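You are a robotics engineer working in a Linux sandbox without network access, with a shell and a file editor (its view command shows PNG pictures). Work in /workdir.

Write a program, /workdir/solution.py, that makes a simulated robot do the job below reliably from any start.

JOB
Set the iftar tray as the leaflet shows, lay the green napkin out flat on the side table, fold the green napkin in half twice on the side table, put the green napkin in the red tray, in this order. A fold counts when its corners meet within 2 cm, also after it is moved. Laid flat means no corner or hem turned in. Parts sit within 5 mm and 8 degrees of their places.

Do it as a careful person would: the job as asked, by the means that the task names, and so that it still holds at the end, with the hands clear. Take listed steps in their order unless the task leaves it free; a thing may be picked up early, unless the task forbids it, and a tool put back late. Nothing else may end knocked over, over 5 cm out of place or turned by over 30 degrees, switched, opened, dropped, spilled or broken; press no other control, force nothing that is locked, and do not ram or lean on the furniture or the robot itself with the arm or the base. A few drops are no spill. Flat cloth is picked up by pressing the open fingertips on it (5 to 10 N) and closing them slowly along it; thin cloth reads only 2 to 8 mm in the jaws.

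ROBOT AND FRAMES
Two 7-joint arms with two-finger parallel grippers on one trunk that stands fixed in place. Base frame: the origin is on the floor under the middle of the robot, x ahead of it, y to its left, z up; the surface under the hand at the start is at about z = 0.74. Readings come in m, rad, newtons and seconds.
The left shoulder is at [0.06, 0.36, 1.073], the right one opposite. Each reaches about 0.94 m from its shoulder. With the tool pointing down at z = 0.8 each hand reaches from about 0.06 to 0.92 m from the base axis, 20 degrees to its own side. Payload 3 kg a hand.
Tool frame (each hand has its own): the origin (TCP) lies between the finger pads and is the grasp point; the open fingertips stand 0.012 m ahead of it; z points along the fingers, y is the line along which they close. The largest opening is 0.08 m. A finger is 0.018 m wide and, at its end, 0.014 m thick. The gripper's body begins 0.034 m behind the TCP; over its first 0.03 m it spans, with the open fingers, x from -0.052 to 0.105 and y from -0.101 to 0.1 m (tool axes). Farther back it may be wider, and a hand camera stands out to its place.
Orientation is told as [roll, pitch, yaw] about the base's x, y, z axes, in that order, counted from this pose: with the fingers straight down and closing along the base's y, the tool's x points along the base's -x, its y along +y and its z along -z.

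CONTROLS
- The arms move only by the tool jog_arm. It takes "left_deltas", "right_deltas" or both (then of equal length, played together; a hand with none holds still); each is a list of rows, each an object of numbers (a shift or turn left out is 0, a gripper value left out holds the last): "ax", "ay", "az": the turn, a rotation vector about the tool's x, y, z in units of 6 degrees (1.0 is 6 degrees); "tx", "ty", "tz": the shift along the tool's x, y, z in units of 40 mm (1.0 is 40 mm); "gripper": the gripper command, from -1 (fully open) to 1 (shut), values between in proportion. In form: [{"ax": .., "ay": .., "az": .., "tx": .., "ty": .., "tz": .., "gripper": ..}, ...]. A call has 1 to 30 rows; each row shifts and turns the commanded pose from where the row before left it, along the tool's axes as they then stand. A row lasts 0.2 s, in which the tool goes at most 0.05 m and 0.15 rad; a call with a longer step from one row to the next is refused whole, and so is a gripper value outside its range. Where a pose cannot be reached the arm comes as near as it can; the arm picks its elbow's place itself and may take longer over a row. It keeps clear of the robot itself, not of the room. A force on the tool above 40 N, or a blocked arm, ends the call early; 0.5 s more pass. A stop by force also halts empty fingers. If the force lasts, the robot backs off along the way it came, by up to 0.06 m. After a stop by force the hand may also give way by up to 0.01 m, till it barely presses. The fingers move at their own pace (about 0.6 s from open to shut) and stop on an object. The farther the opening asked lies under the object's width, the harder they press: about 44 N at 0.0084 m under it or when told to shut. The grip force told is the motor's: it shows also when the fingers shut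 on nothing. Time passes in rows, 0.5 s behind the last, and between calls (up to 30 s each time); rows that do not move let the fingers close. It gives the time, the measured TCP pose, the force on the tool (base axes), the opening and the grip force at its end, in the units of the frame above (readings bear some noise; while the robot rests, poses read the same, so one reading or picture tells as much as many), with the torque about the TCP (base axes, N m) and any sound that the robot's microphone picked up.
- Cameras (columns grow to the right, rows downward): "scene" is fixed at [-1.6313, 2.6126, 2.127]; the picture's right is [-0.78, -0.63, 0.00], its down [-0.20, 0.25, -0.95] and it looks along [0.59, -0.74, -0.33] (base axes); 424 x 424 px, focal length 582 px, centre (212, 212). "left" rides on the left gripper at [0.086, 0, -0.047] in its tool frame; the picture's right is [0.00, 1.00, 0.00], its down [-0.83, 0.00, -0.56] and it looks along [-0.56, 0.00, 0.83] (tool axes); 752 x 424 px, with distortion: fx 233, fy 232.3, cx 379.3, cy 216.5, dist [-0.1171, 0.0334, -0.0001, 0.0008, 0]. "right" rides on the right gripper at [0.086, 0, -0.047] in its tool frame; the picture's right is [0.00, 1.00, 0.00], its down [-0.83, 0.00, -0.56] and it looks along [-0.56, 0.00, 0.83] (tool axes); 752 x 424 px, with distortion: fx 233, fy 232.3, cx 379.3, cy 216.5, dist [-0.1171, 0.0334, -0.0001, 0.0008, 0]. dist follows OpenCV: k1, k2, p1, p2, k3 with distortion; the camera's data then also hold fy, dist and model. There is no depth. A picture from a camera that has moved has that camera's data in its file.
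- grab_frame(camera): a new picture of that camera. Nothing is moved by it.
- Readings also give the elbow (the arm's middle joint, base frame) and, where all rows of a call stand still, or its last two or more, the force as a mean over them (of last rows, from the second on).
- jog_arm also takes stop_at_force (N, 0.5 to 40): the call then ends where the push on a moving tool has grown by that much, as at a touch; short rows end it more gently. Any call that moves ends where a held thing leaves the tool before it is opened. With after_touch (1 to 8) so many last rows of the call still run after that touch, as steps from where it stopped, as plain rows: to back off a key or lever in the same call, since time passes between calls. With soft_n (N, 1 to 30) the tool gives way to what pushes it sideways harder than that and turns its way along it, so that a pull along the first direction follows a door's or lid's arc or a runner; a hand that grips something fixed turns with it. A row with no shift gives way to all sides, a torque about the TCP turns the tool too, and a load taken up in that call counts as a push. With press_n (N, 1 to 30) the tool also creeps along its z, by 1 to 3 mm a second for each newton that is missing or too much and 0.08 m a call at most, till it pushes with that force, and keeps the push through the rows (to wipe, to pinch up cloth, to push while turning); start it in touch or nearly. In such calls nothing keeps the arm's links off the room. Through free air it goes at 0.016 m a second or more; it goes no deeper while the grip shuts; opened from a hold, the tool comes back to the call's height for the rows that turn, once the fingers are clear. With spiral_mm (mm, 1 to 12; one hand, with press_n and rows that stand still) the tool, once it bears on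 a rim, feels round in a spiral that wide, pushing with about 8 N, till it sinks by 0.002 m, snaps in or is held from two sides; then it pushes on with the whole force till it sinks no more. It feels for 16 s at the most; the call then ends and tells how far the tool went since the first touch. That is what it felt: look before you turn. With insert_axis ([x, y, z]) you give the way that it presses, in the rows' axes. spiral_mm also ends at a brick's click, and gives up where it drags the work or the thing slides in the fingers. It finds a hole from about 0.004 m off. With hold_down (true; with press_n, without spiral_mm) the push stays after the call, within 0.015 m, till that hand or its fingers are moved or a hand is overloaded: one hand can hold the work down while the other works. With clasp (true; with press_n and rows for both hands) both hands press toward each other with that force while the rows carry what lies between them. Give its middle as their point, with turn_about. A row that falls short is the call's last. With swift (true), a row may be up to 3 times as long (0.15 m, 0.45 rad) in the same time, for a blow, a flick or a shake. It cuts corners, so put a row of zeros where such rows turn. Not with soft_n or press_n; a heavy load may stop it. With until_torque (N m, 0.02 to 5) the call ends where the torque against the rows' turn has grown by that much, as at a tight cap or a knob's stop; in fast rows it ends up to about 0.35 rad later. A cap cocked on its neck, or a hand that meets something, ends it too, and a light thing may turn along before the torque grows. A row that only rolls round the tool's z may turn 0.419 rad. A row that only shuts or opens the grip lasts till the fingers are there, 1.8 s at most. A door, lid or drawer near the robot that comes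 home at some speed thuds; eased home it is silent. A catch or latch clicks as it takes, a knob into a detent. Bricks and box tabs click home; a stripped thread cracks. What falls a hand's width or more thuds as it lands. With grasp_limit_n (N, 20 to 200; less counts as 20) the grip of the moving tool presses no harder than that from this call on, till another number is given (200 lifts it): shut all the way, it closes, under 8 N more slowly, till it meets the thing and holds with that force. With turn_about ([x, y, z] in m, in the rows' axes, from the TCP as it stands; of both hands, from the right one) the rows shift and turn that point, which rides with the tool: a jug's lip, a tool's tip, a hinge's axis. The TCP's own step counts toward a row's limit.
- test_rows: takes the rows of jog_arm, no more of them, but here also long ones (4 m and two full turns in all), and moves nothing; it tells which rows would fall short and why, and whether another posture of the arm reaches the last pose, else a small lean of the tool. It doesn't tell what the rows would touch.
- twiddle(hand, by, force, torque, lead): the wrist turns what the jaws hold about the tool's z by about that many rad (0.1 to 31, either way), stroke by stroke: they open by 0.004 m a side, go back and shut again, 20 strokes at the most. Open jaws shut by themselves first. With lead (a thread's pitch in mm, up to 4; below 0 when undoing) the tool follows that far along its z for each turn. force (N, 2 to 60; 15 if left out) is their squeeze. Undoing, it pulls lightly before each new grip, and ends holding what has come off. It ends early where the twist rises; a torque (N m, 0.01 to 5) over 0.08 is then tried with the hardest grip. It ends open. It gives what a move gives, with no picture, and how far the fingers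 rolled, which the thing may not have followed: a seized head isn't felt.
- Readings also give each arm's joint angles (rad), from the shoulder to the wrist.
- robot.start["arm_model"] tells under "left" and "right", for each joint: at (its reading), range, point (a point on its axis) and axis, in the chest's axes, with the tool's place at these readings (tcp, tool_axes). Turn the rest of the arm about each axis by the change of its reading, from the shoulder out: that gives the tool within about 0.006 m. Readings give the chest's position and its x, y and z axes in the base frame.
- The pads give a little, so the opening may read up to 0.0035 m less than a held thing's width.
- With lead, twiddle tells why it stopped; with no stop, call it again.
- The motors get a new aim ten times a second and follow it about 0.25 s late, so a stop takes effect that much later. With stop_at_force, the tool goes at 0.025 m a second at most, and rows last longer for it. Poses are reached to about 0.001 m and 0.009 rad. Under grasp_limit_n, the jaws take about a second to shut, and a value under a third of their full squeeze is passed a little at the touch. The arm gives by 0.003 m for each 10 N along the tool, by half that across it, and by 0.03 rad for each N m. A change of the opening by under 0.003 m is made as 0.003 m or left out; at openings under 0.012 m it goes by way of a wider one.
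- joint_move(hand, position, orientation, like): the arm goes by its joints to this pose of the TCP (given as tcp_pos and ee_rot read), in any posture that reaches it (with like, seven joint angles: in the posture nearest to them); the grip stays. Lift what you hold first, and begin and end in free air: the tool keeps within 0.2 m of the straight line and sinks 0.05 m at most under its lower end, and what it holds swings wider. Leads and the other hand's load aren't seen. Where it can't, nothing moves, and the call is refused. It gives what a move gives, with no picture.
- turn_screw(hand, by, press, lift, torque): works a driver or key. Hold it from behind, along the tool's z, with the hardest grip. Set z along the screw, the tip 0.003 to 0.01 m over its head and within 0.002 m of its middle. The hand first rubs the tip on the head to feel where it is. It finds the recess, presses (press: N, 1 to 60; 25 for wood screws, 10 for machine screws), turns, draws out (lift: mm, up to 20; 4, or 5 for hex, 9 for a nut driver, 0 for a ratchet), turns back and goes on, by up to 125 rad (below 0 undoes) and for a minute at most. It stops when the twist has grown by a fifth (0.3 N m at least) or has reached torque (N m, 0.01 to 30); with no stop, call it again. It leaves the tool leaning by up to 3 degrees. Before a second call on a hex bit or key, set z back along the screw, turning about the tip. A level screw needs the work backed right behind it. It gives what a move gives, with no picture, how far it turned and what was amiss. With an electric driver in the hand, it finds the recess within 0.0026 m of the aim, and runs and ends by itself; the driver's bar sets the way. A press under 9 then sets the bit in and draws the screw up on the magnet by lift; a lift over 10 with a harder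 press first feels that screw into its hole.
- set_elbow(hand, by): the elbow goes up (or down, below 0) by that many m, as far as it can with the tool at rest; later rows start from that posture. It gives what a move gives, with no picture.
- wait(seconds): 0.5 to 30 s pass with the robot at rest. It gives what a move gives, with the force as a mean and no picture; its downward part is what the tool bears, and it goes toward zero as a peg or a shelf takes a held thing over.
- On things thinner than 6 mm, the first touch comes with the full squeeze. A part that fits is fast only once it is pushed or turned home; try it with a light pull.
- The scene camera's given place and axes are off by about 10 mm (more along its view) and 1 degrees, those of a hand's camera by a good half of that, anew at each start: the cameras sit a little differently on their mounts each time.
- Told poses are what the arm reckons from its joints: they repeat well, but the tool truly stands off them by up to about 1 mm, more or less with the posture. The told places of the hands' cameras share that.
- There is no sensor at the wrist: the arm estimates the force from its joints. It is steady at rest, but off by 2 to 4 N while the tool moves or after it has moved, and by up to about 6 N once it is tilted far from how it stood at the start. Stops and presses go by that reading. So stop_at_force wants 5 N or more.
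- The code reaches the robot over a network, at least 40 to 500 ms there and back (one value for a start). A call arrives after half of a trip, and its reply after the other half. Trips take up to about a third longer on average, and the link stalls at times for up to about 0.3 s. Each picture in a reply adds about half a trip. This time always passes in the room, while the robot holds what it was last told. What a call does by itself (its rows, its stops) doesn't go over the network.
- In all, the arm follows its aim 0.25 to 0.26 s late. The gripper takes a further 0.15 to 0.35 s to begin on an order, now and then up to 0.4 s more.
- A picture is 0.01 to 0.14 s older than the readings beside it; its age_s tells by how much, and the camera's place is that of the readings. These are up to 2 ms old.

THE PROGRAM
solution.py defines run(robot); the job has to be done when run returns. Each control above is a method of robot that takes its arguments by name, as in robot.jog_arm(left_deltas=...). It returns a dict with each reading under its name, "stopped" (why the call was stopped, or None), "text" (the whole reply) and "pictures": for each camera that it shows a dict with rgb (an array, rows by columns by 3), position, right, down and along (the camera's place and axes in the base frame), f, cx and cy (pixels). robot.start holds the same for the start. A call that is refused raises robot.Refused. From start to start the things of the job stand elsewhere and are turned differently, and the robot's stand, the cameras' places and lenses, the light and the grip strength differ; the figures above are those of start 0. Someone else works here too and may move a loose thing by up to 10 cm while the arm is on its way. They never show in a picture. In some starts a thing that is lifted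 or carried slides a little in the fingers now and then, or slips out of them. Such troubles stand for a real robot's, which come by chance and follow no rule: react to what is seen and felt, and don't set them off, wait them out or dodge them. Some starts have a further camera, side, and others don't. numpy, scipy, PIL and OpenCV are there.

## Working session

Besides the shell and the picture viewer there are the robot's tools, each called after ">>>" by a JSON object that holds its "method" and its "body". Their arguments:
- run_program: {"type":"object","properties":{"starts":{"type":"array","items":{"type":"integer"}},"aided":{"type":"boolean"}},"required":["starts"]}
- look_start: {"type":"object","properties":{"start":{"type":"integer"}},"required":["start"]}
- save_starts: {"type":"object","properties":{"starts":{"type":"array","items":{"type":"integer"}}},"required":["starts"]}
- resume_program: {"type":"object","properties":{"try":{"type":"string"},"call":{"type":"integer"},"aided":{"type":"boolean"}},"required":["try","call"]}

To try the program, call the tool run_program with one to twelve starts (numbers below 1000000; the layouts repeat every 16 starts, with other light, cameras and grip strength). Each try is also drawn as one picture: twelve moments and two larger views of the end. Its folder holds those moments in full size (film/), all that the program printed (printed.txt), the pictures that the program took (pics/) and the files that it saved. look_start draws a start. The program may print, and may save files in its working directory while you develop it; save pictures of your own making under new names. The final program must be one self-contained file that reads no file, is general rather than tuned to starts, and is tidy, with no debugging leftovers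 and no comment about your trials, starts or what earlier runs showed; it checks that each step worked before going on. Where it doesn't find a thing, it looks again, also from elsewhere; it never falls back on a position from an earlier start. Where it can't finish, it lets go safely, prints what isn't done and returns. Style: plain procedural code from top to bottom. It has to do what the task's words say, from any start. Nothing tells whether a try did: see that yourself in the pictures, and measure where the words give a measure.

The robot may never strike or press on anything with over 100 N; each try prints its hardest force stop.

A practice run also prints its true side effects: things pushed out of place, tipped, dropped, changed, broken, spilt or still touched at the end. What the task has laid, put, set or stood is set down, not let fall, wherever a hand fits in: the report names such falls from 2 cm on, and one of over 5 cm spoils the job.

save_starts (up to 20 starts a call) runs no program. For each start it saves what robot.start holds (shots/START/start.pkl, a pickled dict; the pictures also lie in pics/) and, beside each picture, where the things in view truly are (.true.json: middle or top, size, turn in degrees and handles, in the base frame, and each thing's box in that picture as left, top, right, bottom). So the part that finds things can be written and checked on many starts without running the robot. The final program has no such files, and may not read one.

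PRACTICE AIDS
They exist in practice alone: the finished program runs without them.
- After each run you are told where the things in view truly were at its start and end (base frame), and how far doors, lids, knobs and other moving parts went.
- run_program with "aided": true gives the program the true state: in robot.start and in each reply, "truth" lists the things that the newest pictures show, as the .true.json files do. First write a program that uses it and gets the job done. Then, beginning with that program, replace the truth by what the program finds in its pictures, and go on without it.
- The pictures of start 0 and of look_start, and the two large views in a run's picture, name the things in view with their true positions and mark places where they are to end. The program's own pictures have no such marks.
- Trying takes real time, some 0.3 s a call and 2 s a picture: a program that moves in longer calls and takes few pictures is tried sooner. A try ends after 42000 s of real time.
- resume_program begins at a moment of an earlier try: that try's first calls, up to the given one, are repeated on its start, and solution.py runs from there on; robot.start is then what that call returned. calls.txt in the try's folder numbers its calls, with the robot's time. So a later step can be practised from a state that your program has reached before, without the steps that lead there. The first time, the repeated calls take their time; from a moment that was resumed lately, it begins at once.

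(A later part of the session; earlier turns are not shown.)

View /workdir/v/a.png

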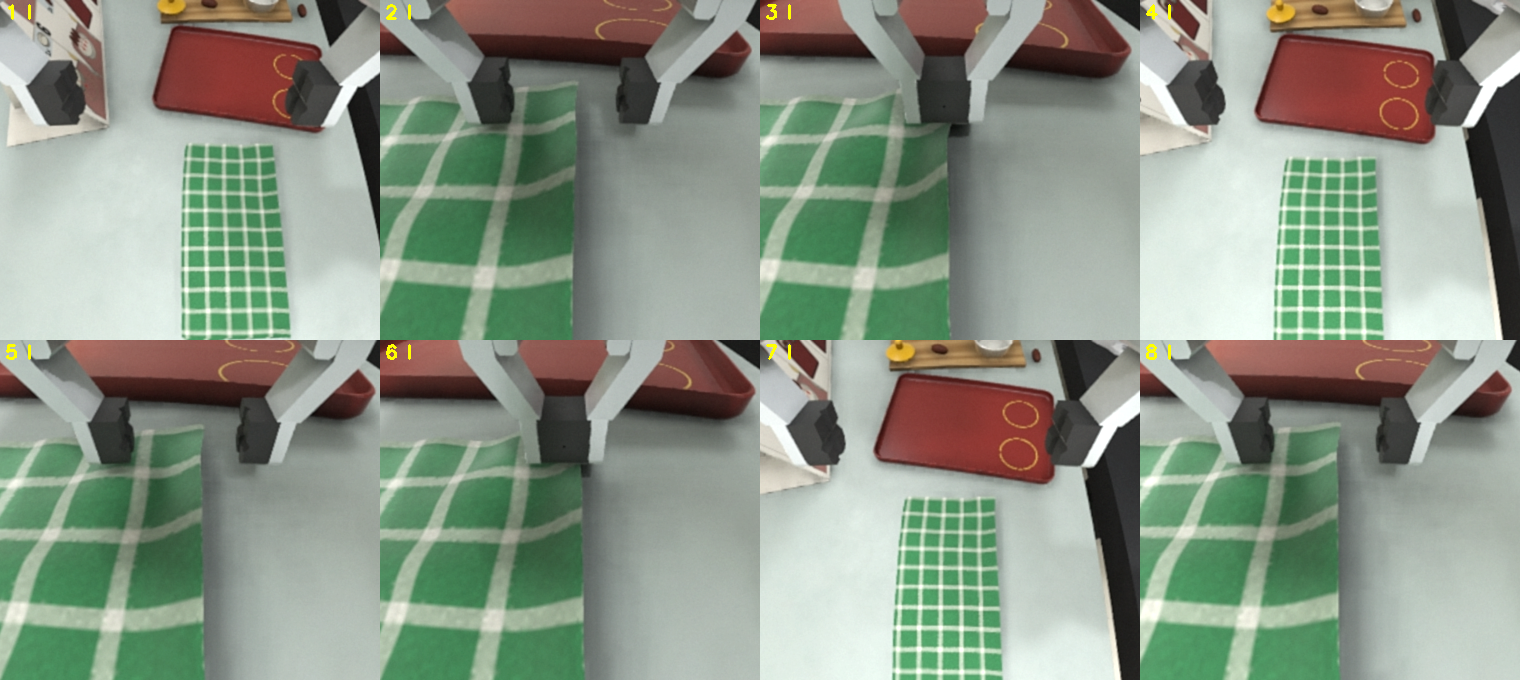

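```bash
cd /workdir && wc -l src/*.py && cat src/a_motion.py src/b_camera.py
```

```text
  174 src/a_motion.py
   91 src/b_camera.py
  118 src/c_tray.py
  215 src/d_room.py
  242 src/e_parts.py
  106 src/h_napkin.py
  120 src/i_air.py
  332 src/j_cloth.py
 1398 total
import itertools

import cv2
import numpy as np
from scipy import ndimage
from scipy.optimize import least_squares
from scipy.spatial.transform import Rotation

HANDS = ("left", "right")
UP = np.array([0.0, 0.0, 1.0])
TOOL_DOWN = np.diag([-1.0, 1.0, -1.0])
TIP = 0.012           # fingertips ahead of the TCP
MAX_GAP = 0.08
TABLE_Z = 0.74

# What the program knows: the robot, its last readings, and all that it has measured.
S = {}


def require(condition, trouble):
    """Break off the step in hand unless the condition holds."""
    if not condition:
        raise RuntimeError(trouble)


def attempt(action, *arguments, **options):
    """Carry out an action and tell whether it got to its end."""
    try:
        action(*arguments, **options)
    except (RuntimeError, S["robot"].Refused) as trouble:
        print(f"{action.__name__} broke off: {trouble}.")
        return False
    return True


# ---------------------------------------------------------------- geometry

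def unit(v):
    return np.asarray(v, float) / max(np.linalg.norm(v), 1e-12)


def wrap(angle, period=360.0):
    return (angle + period / 2) % period - period / 2


def heading(v):
    return np.degrees(np.arctan2(v[1], v[0]))


def direction(degrees):
    return np.array([np.cos(np.radians(degrees)), np.sin(np.radians(degrees))])


def left_of(way):
    return np.array([-way[1], way[0]])


def at(xy, z):
    return np.array([xy[0], xy[1], z], float)


def turn(axis, degrees):
    return Rotation.from_rotvec(unit(axis) * np.radians(degrees)).as_matrix()


def attitude(yaw, pitch=0.0, roll=0.0):
    """Tool axes. At yaw 0 the camera looks along +x; a positive pitch lifts it."""
    return Rotation.from_euler("xyz", [roll, pitch, yaw], degrees=True).as_matrix() @ TOOL_DOWN


# ---------------------------------------------------------------- moving

def pose(hand):
    reading = S["reading"]
    axes = Rotation.from_euler("xyz", reading[hand + "_ee_rot"]).as_matrix() @ TOOL_DOWN
    return np.array(reading[hand + "_tcp_pos"]), axes


def gap(hand):
    return S["reading"][hand + "_finger_gap"]


def force(hand):
    return np.array(S["reading"][hand + "_wrist_force"])


def grip_value(opening):
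    return float(np.clip(1 - 2 * opening / MAX_GAP, -1, 1))


def jog(rows, **options):
    S["reading"] = S["robot"].jog_arm(**{hand + "_deltas": r for hand, r in rows.items()}, **options)
    return S["reading"]["stopped"]


def angles_of(hand, axes):
    """The tool's yaw, counted within the span of this hand's wrist, and its lean about the base's x and y."""
    hinge = np.cross(-UP, axes[:, 2])
    lean = unit(hinge) * np.degrees(np.arctan2(np.linalg.norm(hinge), -axes[2, 2]))
    yaw = heading(Rotation.from_rotvec(-lean, degrees=True).apply(-axes[:, 0]))
    middle = np.interp(np.linalg.norm(lean), [45, 90], [70, 15]) * (1 if hand == "right" else -1)
    return np.array([middle + wrap(yaw - middle), lean[0], lean[1]])


def axes_of(angles):
    return Rotation.from_rotvec([angles[1], angles[2], 0], degrees=True).as_matrix() @ attitude(angles[0])


def row_between(a, b):
    shift = a[1].T @ (b[0] - a[0]) / 0.04
    twist = Rotation.from_matrix(a[1].T @ b[1]).as_rotvec(degrees=True) / 6
    return dict(zip(("tx", "ty", "tz", "ax", "ay", "az"), map(float, (*shift, *twist))))


def rows_along(paths, step, swing=7.5):
    """Rows that lead each hand through its poses, the hands keeping pace."""
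    last = {hand: pose(hand) for hand in paths}
    rows = {hand: [] for hand in paths}
    for goals in zip(*paths.values()):
        legs = {hand: (last[hand][0], np.asarray(goal[0]) - last[hand][0], angles_of(hand, last[hand][1]),
                       angles_of(hand, goal[1]) - angles_of(hand, last[hand][1]))
                for hand, goal in zip(paths, goals)}
        count = max(max(np.linalg.norm(leg[1]) / step, (abs(leg[3][0]) + np.hypot(*leg[3][1:])) / swing) for leg in legs.values())
        count = max(1, int(np.ceil(count)))
        for hand, (place, shift, angles, change) in legs.items():
            for part in np.arange(1, count + 1) / count:
                here = place + part * shift, axes_of(angles + part * change)
                rows[hand].append(row_between(last[hand], here))
                last[hand] = here
    return rows


def over_table(place, axes):
    """Whether fingertips, hand, camera and wrist all stay over the table in this pose."""
    hand = np.array([[0, 0, TIP - 0.002], [0.105, 0, -0.034], [-0.052, 0, -0.034], [0, 0.102, -0.034], [0, -0.102, -0.034]])
    return min((hand @ axes[2]).min(), -0.21 * axes[2, 2] - 0.11) + place[2] > TABLE_Z


def feasible(paths):
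    """Whether the hands stay over the table on these paths, and the arms reach all of them."""
    if not all(over_table(*goal) for path in paths.values() for goal in path):
        return False
    for coarseness in itertools.count(1):
        rows = rows_along(paths, 0.045 * coarseness, 7.5 * coarseness)
        if len(next(iter(rows.values()))) <= 30:
            return "every row is in reach" in S["robot"].test_rows(**{hand + "_deltas": r for hand, r in rows.items()})["text"]


def follow(paths, step=0.045, opening=None, **options):
    """Lead each hand through the poses in paths[hand], and check that it got to the last."""
    rows = rows_along(paths, step)
    count = len(next(iter(rows.values())))
    require(feasible(paths), "a pose is out of reach")
    if opening is not None:
        for r in rows.values():
            r[0]["gripper"] = grip_value(opening)
    for first in range(0, count, 30):
        stopped = jog({hand: r[first:first + 30] for hand, r in rows.items()}, **options)
        require(not stopped, f"a move was stopped ({stopped})")
    require(all(np.linalg.norm(pose(hand)[0] - path[-1][0]) < 0.012 for hand, path in paths.items()), "a move fell short")


def by_hand(steps):
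    """The paths that a list of steps makes, each step with a pose for every hand that moves."""
    return {hand: [poses[hand] for poses in steps] for hand in steps[0]}


def move(hand, place, axes=None, **options):
    follow({hand: [(np.asarray(place, float), pose(hand)[1] if axes is None else axes)]}, **options)


def set_fingers(hand, opening, **options):
    jog({hand: [{"gripper": grip_value(opening)}]}, **options)
    return gap(hand)


# ---------------------------------------------------------------- cameras

# A hand's camera in its tool frame, as built; the true mount is measured at each start.
CAMERA_PLACE = np.array([0.086, 0.0, -0.047])
CAMERA_AXES = np.array([[0.0, 1.0, 0.0], [-0.827, 0.0, -0.5622], [-0.5622, 0.0, 0.827]]).T


def look(hand):
    """A new picture of this hand's camera, with the pose and opening that the hand had."""
    picture = S["robot"].grab_frame(camera=hand)["pictures"][hand]
    return dict(picture, hand=hand, tool=pose(hand), gap=gap(hand))


def camera_pose(view):
    """Place and axes (right, down, along) of a view's camera, with its mount corrected."""
    mount = S["mount"][view["hand"]]
    place, axes = view["tool"]
    return place + axes @ (CAMERA_PLACE + CAMERA_AXES @ mount[:3]), axes @ CAMERA_AXES @ cv2.Rodrigues(mount[3:])[0]


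def project(view, points):
    """Pixels of base-frame points; those that the lens cannot see land far outside the picture."""
    place, axes = camera_pose(view)
    local = (np.asarray(points) - place) @ axes
    depth = np.maximum(local[..., 2], 1e-6)
    x, y = np.clip(local[..., 0] / depth, -3, 3), np.clip(local[..., 1] / depth, -3, 3)
    k1, k2, p1, p2, k3 = view["dist"]
    r2 = x * x + y * y
    radial = 1 + r2 * (k1 + r2 * (k2 + r2 * k3))
    return np.stack([view["f"] * (x * radial + 2 * p1 * x * y + p2 * (r2 + 2 * x * x)) + view["cx"] - 0.5,
                     view["fy"] * (y * radial + 2 * p2 * x * y + p1 * (r2 + 2 * y * y)) + view["cy"] - 0.5], -1)


def rays(view, pixels):
    """The camera's place and the unit directions in which it sees the pixels."""
    place, axes = camera_pose(view)
    lens = np.array([[view["f"], 0, view["cx"] - 0.5], [0, view["fy"], view["cy"] - 0.5], [0, 0, 1]])
    flat = cv2.undistortPointsIter(np.array(pixels, float).reshape(-1, 1, 2), lens, np.array(view["dist"], float),
                                   None, None, (cv2.TERM_CRITERIA_COUNT, 25, 0))[:, 0]
    ways = np.column_stack([flat, np.ones(len(flat))]) @ axes.T
    return place, ways / np.linalg.norm(ways, axis=1, keepdims=True)


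def on_plane(view, pixels, z):
    place, ways = rays(view, pixels)
    return place[:2] + ways[:, :2] * ((z - place[2]) / np.minimum(ways[:, 2], -1e-3))[:, None]


def sample(image, pixels):
    pixels = np.asarray(pixels, np.float32)
    return cv2.remap(image, pixels[..., 0], pixels[..., 1], cv2.INTER_LINEAR)


def box_corners(xs, ys, zs):
    return np.array([[x, y, z] for x in xs for y in ys for z in zs])


def clear_pixels(view):
    """1 where the picture shows the room, 0 where the hand's own fingers and body may hide it."""
    if "clear" not in view:
        clear = np.zeros(view["rgb"].shape[:2], np.uint8)
        clear[2:-2, 2:-2] = 1
        place, axes = view["tool"]
        half = view["gap"] / 2
        parts = [box_corners([0.0, 0.035], np.linspace(-0.1, 0.1, 9), [-0.032, -0.06])]
        for side in (-1, 1):
            pad = box_corners([-0.011, 0.011], side * (half + np.array([-0.003, 0.017])), [-0.012, 0.014])
            root = box_corners([-0.013, 0.013], side * (half + np.array([-0.003, 0.031])), [-0.03, -0.06])
            parts += [pad, np.vstack([pad[::2], root])]
        for part in parts:
            cv2.fillConvexPoly(clear, cv2.convexHull(project(view, place + part @ axes.T).astype(np.int32)), 0)
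        view["clear"] = clear
    return view["clear"]


def plan_grid(low, high, cell):
    """The xy of every cell of a plan; rows run along x, columns along y."""
    return np.stack(np.meshgrid(np.arange(low[0], high[0], cell), np.arange(low[1], high[1], cell), indexing="ij"), -1)


def raised(xy, z):
    xy = np.asarray(xy, float)
    return np.concatenate([xy, np.full(xy.shape[:-1] + (1,), z)], -1)


def plan_of(view, grid, z):
    """The view as seen from straight above at height z, and where it is valid."""
    pixels = project(view, raised(grid, z))
    return sample(view["rgb"], pixels).astype(np.float32), sample(clear_pixels(view), pixels) > 0
```

```bash
cd /workdir && cat src/j_cloth.py
```

```text
# ---------------------------------------------------------------- handling cloth

PINCH_GAP = 0.04
PINCH_Z = TABLE_Z + TIP + 0.005
TOWARD_ROBOT = direction(180)
# Ways of drawing hanging cloth down onto the table: distance still to go, height, and the hands' roll.
FLAT_LAY = ((0.29, 0.32, 20), (0.25, 0.28, 20), (0.12, 0.13, 20), (0.03, 0.045, 20), (0.0, 0.03, 20))
HALF_LAY = ((0.23, 0.18, 25), (0.22, 0.15, 25), (0.18, 0.138, 25), (0.145, 0.128, 25), (0.1, 0.11, 25),
            (0.055, 0.08, 20), (0.02, 0.045, 12), (0.0, 0.028, 5))


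def holds_cloth(hand):
    return 0.0011 < gap(hand) < 0.012


def shut_on_cloth(hand):
    jog({hand: [{"gripper": grip_value(0.022)}, {"gripper": 1.0}, {}]}, grasp_limit_n=200)
    return holds_cloth(hand)


def pinch(poses):
    """Press the open fingertips on the cloth, close them along it and lift a little."""
    for hand, (place, axes) in poses.items():
        travel(hand, (place + 0.05 * UP, axes), 0.86, PINCH_GAP)
    follow({hand: [(place + rise * UP, axes) for rise in (0.012, 0.005, 0.0)] for hand, (place, axes) in poses.items()}, step=0.015)
    closing = [{"gripper": grip_value(opening)} for opening in (0.033, 0.026, 0.019, 0.012, 0.0)]
    jog({hand: [{}] * 4 + closing + [{}] for hand in poses}, press_n=7, grasp_limit_n=200)
    follow({hand: [(place + 0.02 * UP, axes)] for hand, (place, axes) in poses.items()}, step=0.007)
    require(all(holds_cloth(hand) for hand in poses), "the pinch took no cloth")


def rolled(axes, way, roll):
    """The axes with the wrist leaned along way."""
    return turn(np.cross(UP, at(way, 0)), roll) @ axes


def pair(middle, way, span, z, pitches, roll=0.0):
    """Poses of both hands, facing each other span apart on a line across way."""
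    return {hand: (at(middle - side * left_of(way) * span / 2, z), rolled(attitude(heading(way) + 90 * side, pitch), way, roll))
            for hand, side, pitch in zip(HANDS, (1, -1), pitches)}


def laying(end, span, pitches, profile):
    """The steps of both hands along a profile, with less roll where an upright hand's wrist would have to bend back too far."""
    steps = []
    for back, height, most in profile:
        for roll in np.linspace(most, 0, 11):
            poses = pair(end - back * TOWARD_ROBOT, TOWARD_ROBOT, span, TABLE_Z + height, pitches, roll)
            if pitches[0] < -15 or all(wrist_of(hand, *poses[hand])[2] > -17 for hand in HANDS):
                break
        steps.append(poses)
    return steps


def free_around(points):
    """How far these places on the table keep from its edges, the tray and the leaflet."""
    front, left = S["table"]
    beyond = np.vstack([np.abs(within(S["tray"], points)) - TRAY_HALF, np.abs(within(S["leaflet"], points) - [0, 0.1]) - [0.215, 0.1]])
    apart = np.linalg.norm(np.maximum(beyond, 0), axis=1) + np.minimum(beyond.max(1), 0)
    return min(points[:, 0].min() - front, left - points[:, 1].max(), apart.min())


def best_end(width, span, pitches, profile):
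    """Where beside the tray a lay of cloth of this width should end, to leave cloth and arms the most room."""
    swept = np.array(list(itertools.product(np.linspace(0, profile[0][0] + 0.01, 7), np.linspace(-width / 2, width / 2, 7))))

    def room(end):
        reach = min(reach_margin(hand, *poses[hand]) for poses in laying(end, span, pitches, (profile[0], profile[-1])) for hand in HANDS)
        return min(free_around(end + swept), reach + 0.015, 0.04) + 0.1 * reach - 0.05 * end[1]

    return max(plan_grid([0.25, S["tray"][1] + 0.2], [0.46, S["tray"][1] + 0.46], 0.0125).reshape(-1, 2), key=room)


def flat_end():
    return best_end(0.32, 0.267, (-25, -20), FLAT_LAY)


def lay_down(lifted, end, span, pitches, profile, opening, shift):
    """Draw the cloth in both hands onto the table, and slip the fingers off it by shift (mirrored for the right hand)."""
    follow(by_hand(lifted + laying(end, span, pitches, profile)), step=0.023)
    jog({hand: [{"gripper": grip_value(opening)}] for hand in HANDS})
    away = [{hand: (pose(hand)[0] + [shift[0], side * shift[1], rise], pose(hand)[1]) for hand, side in zip(HANDS, (1, -1))}
            for rise in (0.03, 0.05)]
    follow(by_hand(away + laying(end, span + 0.04, pitches, ((0.05, 0.14, 0), (0.05, 0.24, 0)))), step=0.03)


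def let_go(hand, opening, shift):
    """Open the fingers a little, draw them off the cloth by shift, and rise."""
    set_fingers(hand, opening)
    place, axes = pose(hand)
    follow({hand: [(place + at(shift, 0.03), axes), (place + at(shift, 0.05), axes), in_reach(hand, at(place, 0.96), axes)]}, step=0.025)


# ---------------------------------------------------------------- spreading the napkin

HANGING = np.array([0.5, 0.18])       # where both hands can work on the napkin in the air
HANGING_Z = 1.36


def grips_on(napkin):
    """Poses in which the right hand can pinch the napkin near a corner, with both fingertips well on the cloth."""
    for corner, diagonal in corners_of(napkin):
        for (along, inward), side in itertools.product(((0.06, 0.03), (0.06, 0.06), (0.09, 0.03), (0.09, 0.06)), (1, -1)):
            hem, across = direction(diagonal - 45 * side), direction(diagonal + 45 * side)
            xy = corner + (along - 0.003) * hem + (inward - 0.003) * across
            tips = xy + np.outer([-0.027, 0.027], hem)
            if min(depth_in(napkin, tip) for tip in tips) > 0.014 and free_around(tips) > 0.025:
                poses = ((at(xy, PINCH_Z), attitude(heading(across) + more, pitch)) for pitch in (0, -12, 12, -22, 22) for more in (0, 180))
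                yield from itertools.islice((p for p in poses if reach_margin("right", *p) > 0.005 and clearance(*p, PINCH_GAP) > 0.008), 1)


def lift_napkin(napkin, skip):
    """Pinch the napkin with the right hand and hold it high."""
    grips = list(itertools.islice(grips_on(napkin), 6))
    require(grips, "there is no room to pinch the napkin")
    place, axes = grips[skip % len(grips)]
    park("left")
    pinch({"right": (place, axes)})
    clear = place[:2] + 0.4 * (napkin["middle"] - place[:2])
    follow({"right": [in_reach("right", at(clear, 0.95), axes), in_reach("right", at(clear, 1.15), attitude(60, -30)),
                      (at(HANGING, 1.28), attitude(60, -45)), (at(HANGING, 1.55), attitude(60, -70))]})
    require(holds_cloth("right"), "the napkin slipped out")


def fingers_up(twist, pitch=-160):
    return axes_of([twist, *angles_of("left", attitude(-110, pitch))[1:]])


def take_lowest_corner():
    """Take the hanging napkin's lowest corner with the left hand, and let it hang from that."""
    beside, below = at(HANGING + [0.06, 0.2], 1.2), at(HANGING + [0.05, 0.045], 1.165)
    follow({"left": [(beside + [-0.05, 0.1, 0], attitude(-110, -50)), (beside, attitude(-110, -100))]}, opening=MAX_GAP)
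    views = [look("left")]
    for twist in (-170, -110, -50, 10):
        move("left", below + 0.07 * at(unit(fingers_up(twist)[:2, 0]), 0), fingers_up(twist))
        views.append(look("left"))
    found = lowest_tip(views, pose("right")[0] + [0.02, 0.02, 0])
    require(found and found[0][2] < 1.3, "no corner of the napkin hangs free")
    tip, way, plane = found
    twist = min(range(-140, 40, 3), key=lambda a: abs(fingers_up(a)[:2, 1] @ direction(plane)))
    follow({"left": [(tip - 0.045 * UP, fingers_up(twist)), (tip + 0.02 * way, fingers_up(twist))]}, step=0.03)
    require(shut_on_cloth("left"), "the left hand missed the corner")
    level = pose("right")[1]
    follow({"left": [(at(HANGING + [0, 0.12], 1.27), fingers_up(twist, -90)), (at(HANGING + [0, 0.12], 1.33), attitude(RELEASE))],
            "right": [(at(HANGING - [0, 0.06], 1.43), level), (at(HANGING - [0, 0.13], 1.33), level)]}, step=0.03)
    set_fingers("right", MAX_GAP)
    follow({"right": [(at(HANGING - [0, 0.3], 1.33), level), (at(HANGING + [0.03, -0.25], 1.1), attitude(100, -60)), WATCHING]})


RELEASE = 10
WATCHING = at(HANGING + [0.03, -0.2], 1.12), attitude(100, -65)


def turn_and_watch(yaws):
    """Turn the hanging napkin before the right camera. Gives the views as if the camera had gone round it."""
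    views = []
    for yaw in yaws:
        follow({"left": [(at(HANGING, HANGING_Z), attitude(yaw))] * (3 if views else 10)})
        view = look("right")
        clear_pixels(view)
        back = turn(UP, -angles_of("left", pose("left")[1])[0])
        views.append(dict(view, tool=(back @ (view["tool"][0] - pose("left")[0]), back @ view["tool"][1])))
    return views


def take_side_corner():
    """Take a corner next to the one that the left hand holds with the right hand."""
    for _ in range(2):
        worth, corner, wing = wing_in(turn_and_watch(range(-205, 71, 25)))
        if worth < 0.8:
            continue
        curl = -np.sign(left_of(wing) @ corner[:2])
        twist = curl * (180 - heading(wing)) % 360
        if not 10 < twist < 160:
            continue
        yaw = -80 + curl * (twist - 10)
        follow({"left": [(at(HANGING, HANGING_Z), attitude(yaw))] * 8})
        place = pose("left")[0] + turn(UP, yaw) @ (corner + 0.015 * wing - 0.016 * unit(corner))
        axes = attitude(100, -100)
        move("right", place - 0.08 * at(direction(100), 0), axes, opening=0.05)
        move("right", place, axes, step=0.02)
        if shut_on_cloth("right"):
            return
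        follow({"right": [(place - 0.08 * at(direction(100), 0), axes), WATCHING]}, opening=MAX_GAP)
    require(False, "no side corner of the napkin could be taken")


def lay_flat():
    """Stretch the hem between the two hands, and draw the napkin down onto the table behind it."""
    (top, axes), low = pose("left"), pose("right")[0]
    span, yaw = np.linalg.norm(top - low), angles_of("left", axes)[0]
    steps, end = [], flat_end()
    for part in np.linspace(0, 1, 7)[1:]:
        middle = (1 - part) * (top + low) / 2 + part * np.array([0.54, end[1], 1.14])
        half = unit((1 - part) * unit(top - low) + [0, part, 0]) * span / 2
        steps.append({"left": (middle + half, axes_of([yaw + part * (-90 - yaw), -25 * part, 0])),
                      "right": (middle - half, attitude(100 - 10 * part, -100 + 80 * part))})
    follow(by_hand(steps))
    require(all(holds_cloth(hand) for hand in HANDS), "a corner slipped out")
    lay_down([], end, span, (-25, -20), FLAT_LAY, 0.06, (-0.015, 0.025))


def trail_down(hand):
    """Lay the napkin that hangs from this hand on the table, its lowest corner trailing, and let it go."""
    axes = attitude(-60 if hand == "left" else 60)
    way = direction(200)
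    end = flat_end() - [0, 0.04]
    if pose(hand)[0][2] > 0.95:
        profile = ((0.3, 1.17), (0.3, 1.12), (0.16, 0.92), (0.04, 0.79), (0.0, 0.768))
        follow({hand: [in_reach(hand, at(end - back * way, z), axes) for back, z in profile]}, step=0.04)
    else:
        move(hand, at(pose(hand)[0], 0.775), step=0.025)
    let_go(hand, 0.06, 0.015 * way)


def spread(napkin, skip):
    lift_napkin(napkin, skip)
    take_lowest_corner()
    take_side_corner()
    lay_flat()


# ---------------------------------------------------------------- folding the napkin, and putting it in the tray

def fold_line(napkin, ends, way):
    """Middle, way and span for a pair of hands on the napkin's middle line, the left hand near ends[0]."""
    left, right = (halfway(napkin, xy, way) for xy in ends)
    return (left + right) / 2, left_of(unit(left - right)), np.linalg.norm(left - right)


def fold_once(napkin):
    """Pinch the middle line, lift it till both halves hang together, and lay them down."""
    edge, way, width = edge_toward(napkin, TOWARD_ROBOT)
    middle, way, span = fold_line(napkin, edge - way * width / 2 + np.outer([-0.12, 0.12], left_of(way)), way)
    end = best_end(0.31, span, (0, 0), HALF_LAY)
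    pinch(pair(middle, way, span, PINCH_Z, (0, 0)))
    lay_down([pair(middle, way, span, 0.92, (0, 0), 10)], end, span, (0, 0), HALF_LAY, 0.02, (-0.004, 0))


def take_edge(hand, place, axes):
    """Take a raised, folded edge between the fingers without pressing on the cloth beside it."""
    travel(hand, (at(place, 0.8), axes), 0.88, PINCH_GAP)
    move(hand, place, axes, step=0.015)
    require(shut_on_cloth(hand), "the fingers missed the folded edge")


def fold_again(napkin):
    """Carry one end of the folded edge in an arc round its middle, over the napkin and onto the other end."""
    edge, outward, _ = edge_toward(napkin, TOWARD_ROBOT)
    path = []
    for angle in range(0, 184, 13):
        rise = np.interp(angle, [0, 30, 80, 140, 182], [0.012, 0.064, 0.088, 0.055, 0.013])
        yaw = heading(outward) + 90 + angle
        path.append((at(edge - 0.009 * outward + np.sqrt(0.122 ** 2 - rise ** 2) * direction(yaw), PINCH_Z + rise), attitude(yaw)))
    take_edge("left", at(path[0][0], 0.766), path[0][1])
    follow({"left": path}, step=0.02)
    let_go("left", 0.02, 0.004 * outward)


def way_into_tray():
    """Pitch, way and poses with which the right hand draws the folded napkin over the rim into the tray's free end."""
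    way = min((direction(S["tray"][2] + more) for more in (0, 90, 180)), key=lambda w: w[1])
    profile = ((-0.17, 0.78), (-0.14, 0.805), (-0.08, 0.805), (-0.03, 0.785), (0.0, 0.78), (0.04, 0.775), (0.064, 0.774))
    options = []
    for pitch, aside, roll in itertools.product((0, 12, 22, -10, -18), (0, 0.012, -0.012), (25, 0, -15)):
        middle = placed(S["tray"], FREE_END - [0, 0.006]) + aside * left_of(way)
        axes = attitude(heading(way) - 90, pitch)
        path = [(at(middle + along * way, z), rolled(axes, way, roll * (along > 0.05))) for along, z in profile]
        room = min(min(clearance(*p, 0.02), reach_margin("right", *p) + 0.015, 0.015) for p in path)
        options.append((room - 0.0001 * abs(pitch) - 0.3 * abs(aside) + 0.0001 * roll, pitch, way, path))
    return max(options, key=lambda option: option[0])[1:]


def draw_into_tray(napkin):
    """Take the standing edge of the second fold and draw the napkin along, so that its corners stay on each other."""
    edge, outward, _ = edge_toward(napkin, direction(-90))
    pitch, way, path = way_into_tray()
    xy, axes = edge - 0.007 * outward, attitude(heading(outward) - 90, pitch)
    park("left")
    take_edge("right", at(xy, 0.757), axes)
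    follow({"right": [(at(xy, 0.775), axes)] + path}, step=0.02)
    let_go("right", 0.02, 0.04 * (path[-1][1][:2, 2] @ -way) * way)


def free_the_hands():
    """After a step on the napkin broke off: put down what is held, and take both hands away."""
    holding = [hand for hand in HANDS if holds_cloth(hand)]
    if len(holding) == 2 and pose("left")[0][2] < 0.95:
        attempt(follow, {hand: [(at(pose(hand)[0], 0.78), pose(hand)[1])] for hand in HANDS}, step=0.025)
        holding = []
    empty = [hand for hand in HANDS if hand not in holding[:1]]
    for hand in empty:
        if pose(hand)[0][2] < 0.765:
            attempt(move, hand, at(pose(hand)[0], 0.77), step=0.015)
        set_fingers(hand, 0.05)
    attempt(follow, {hand: [(pose(hand)[0] - 0.06 * pose(hand)[1][:, 2], pose(hand)[1])] for hand in empty})
    for hand in empty:
        attempt(park, hand)
    for hand in holding[:1]:
        attempt(trail_down, hand)


def see_to_napkin(done):
    """Look at the napkin and do what comes next with it, till it lies folded in the tray."""
    middle, heaps = flat_end() + [0.13, -0.05], 0
    for _ in range(16):
        try:
            park("right")
            park("left")
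            napkin = see_napkin("left", middle)
            middle = napkin["middle"]
            if "half" in done and lies_as(napkin, 0.156, 0.156, 0.016):
                done.add("folded")
                if (np.abs(within(S["tray"], napkin["outline"])) < TRAY_HALF).all():
                    done.add("in tray")
                    return
                draw_into_tray(napkin)
            elif "flat" in done and lies_as(napkin, NAPKIN + 0.002, 0.153, 0.016):
                done.add("half")
                fold_again(napkin)
            elif lies_as(napkin, NAPKIN + 0.002, NAPKIN + 0.002, 0.012):
                done.add("flat")
                fold_once(napkin)
            else:
                done.discard("folded")
                heaps += 1
                spread(napkin, heaps - 1)
        except RuntimeError as trouble:
            print(f"With the napkin: {trouble}.")
            free_the_hands()
```

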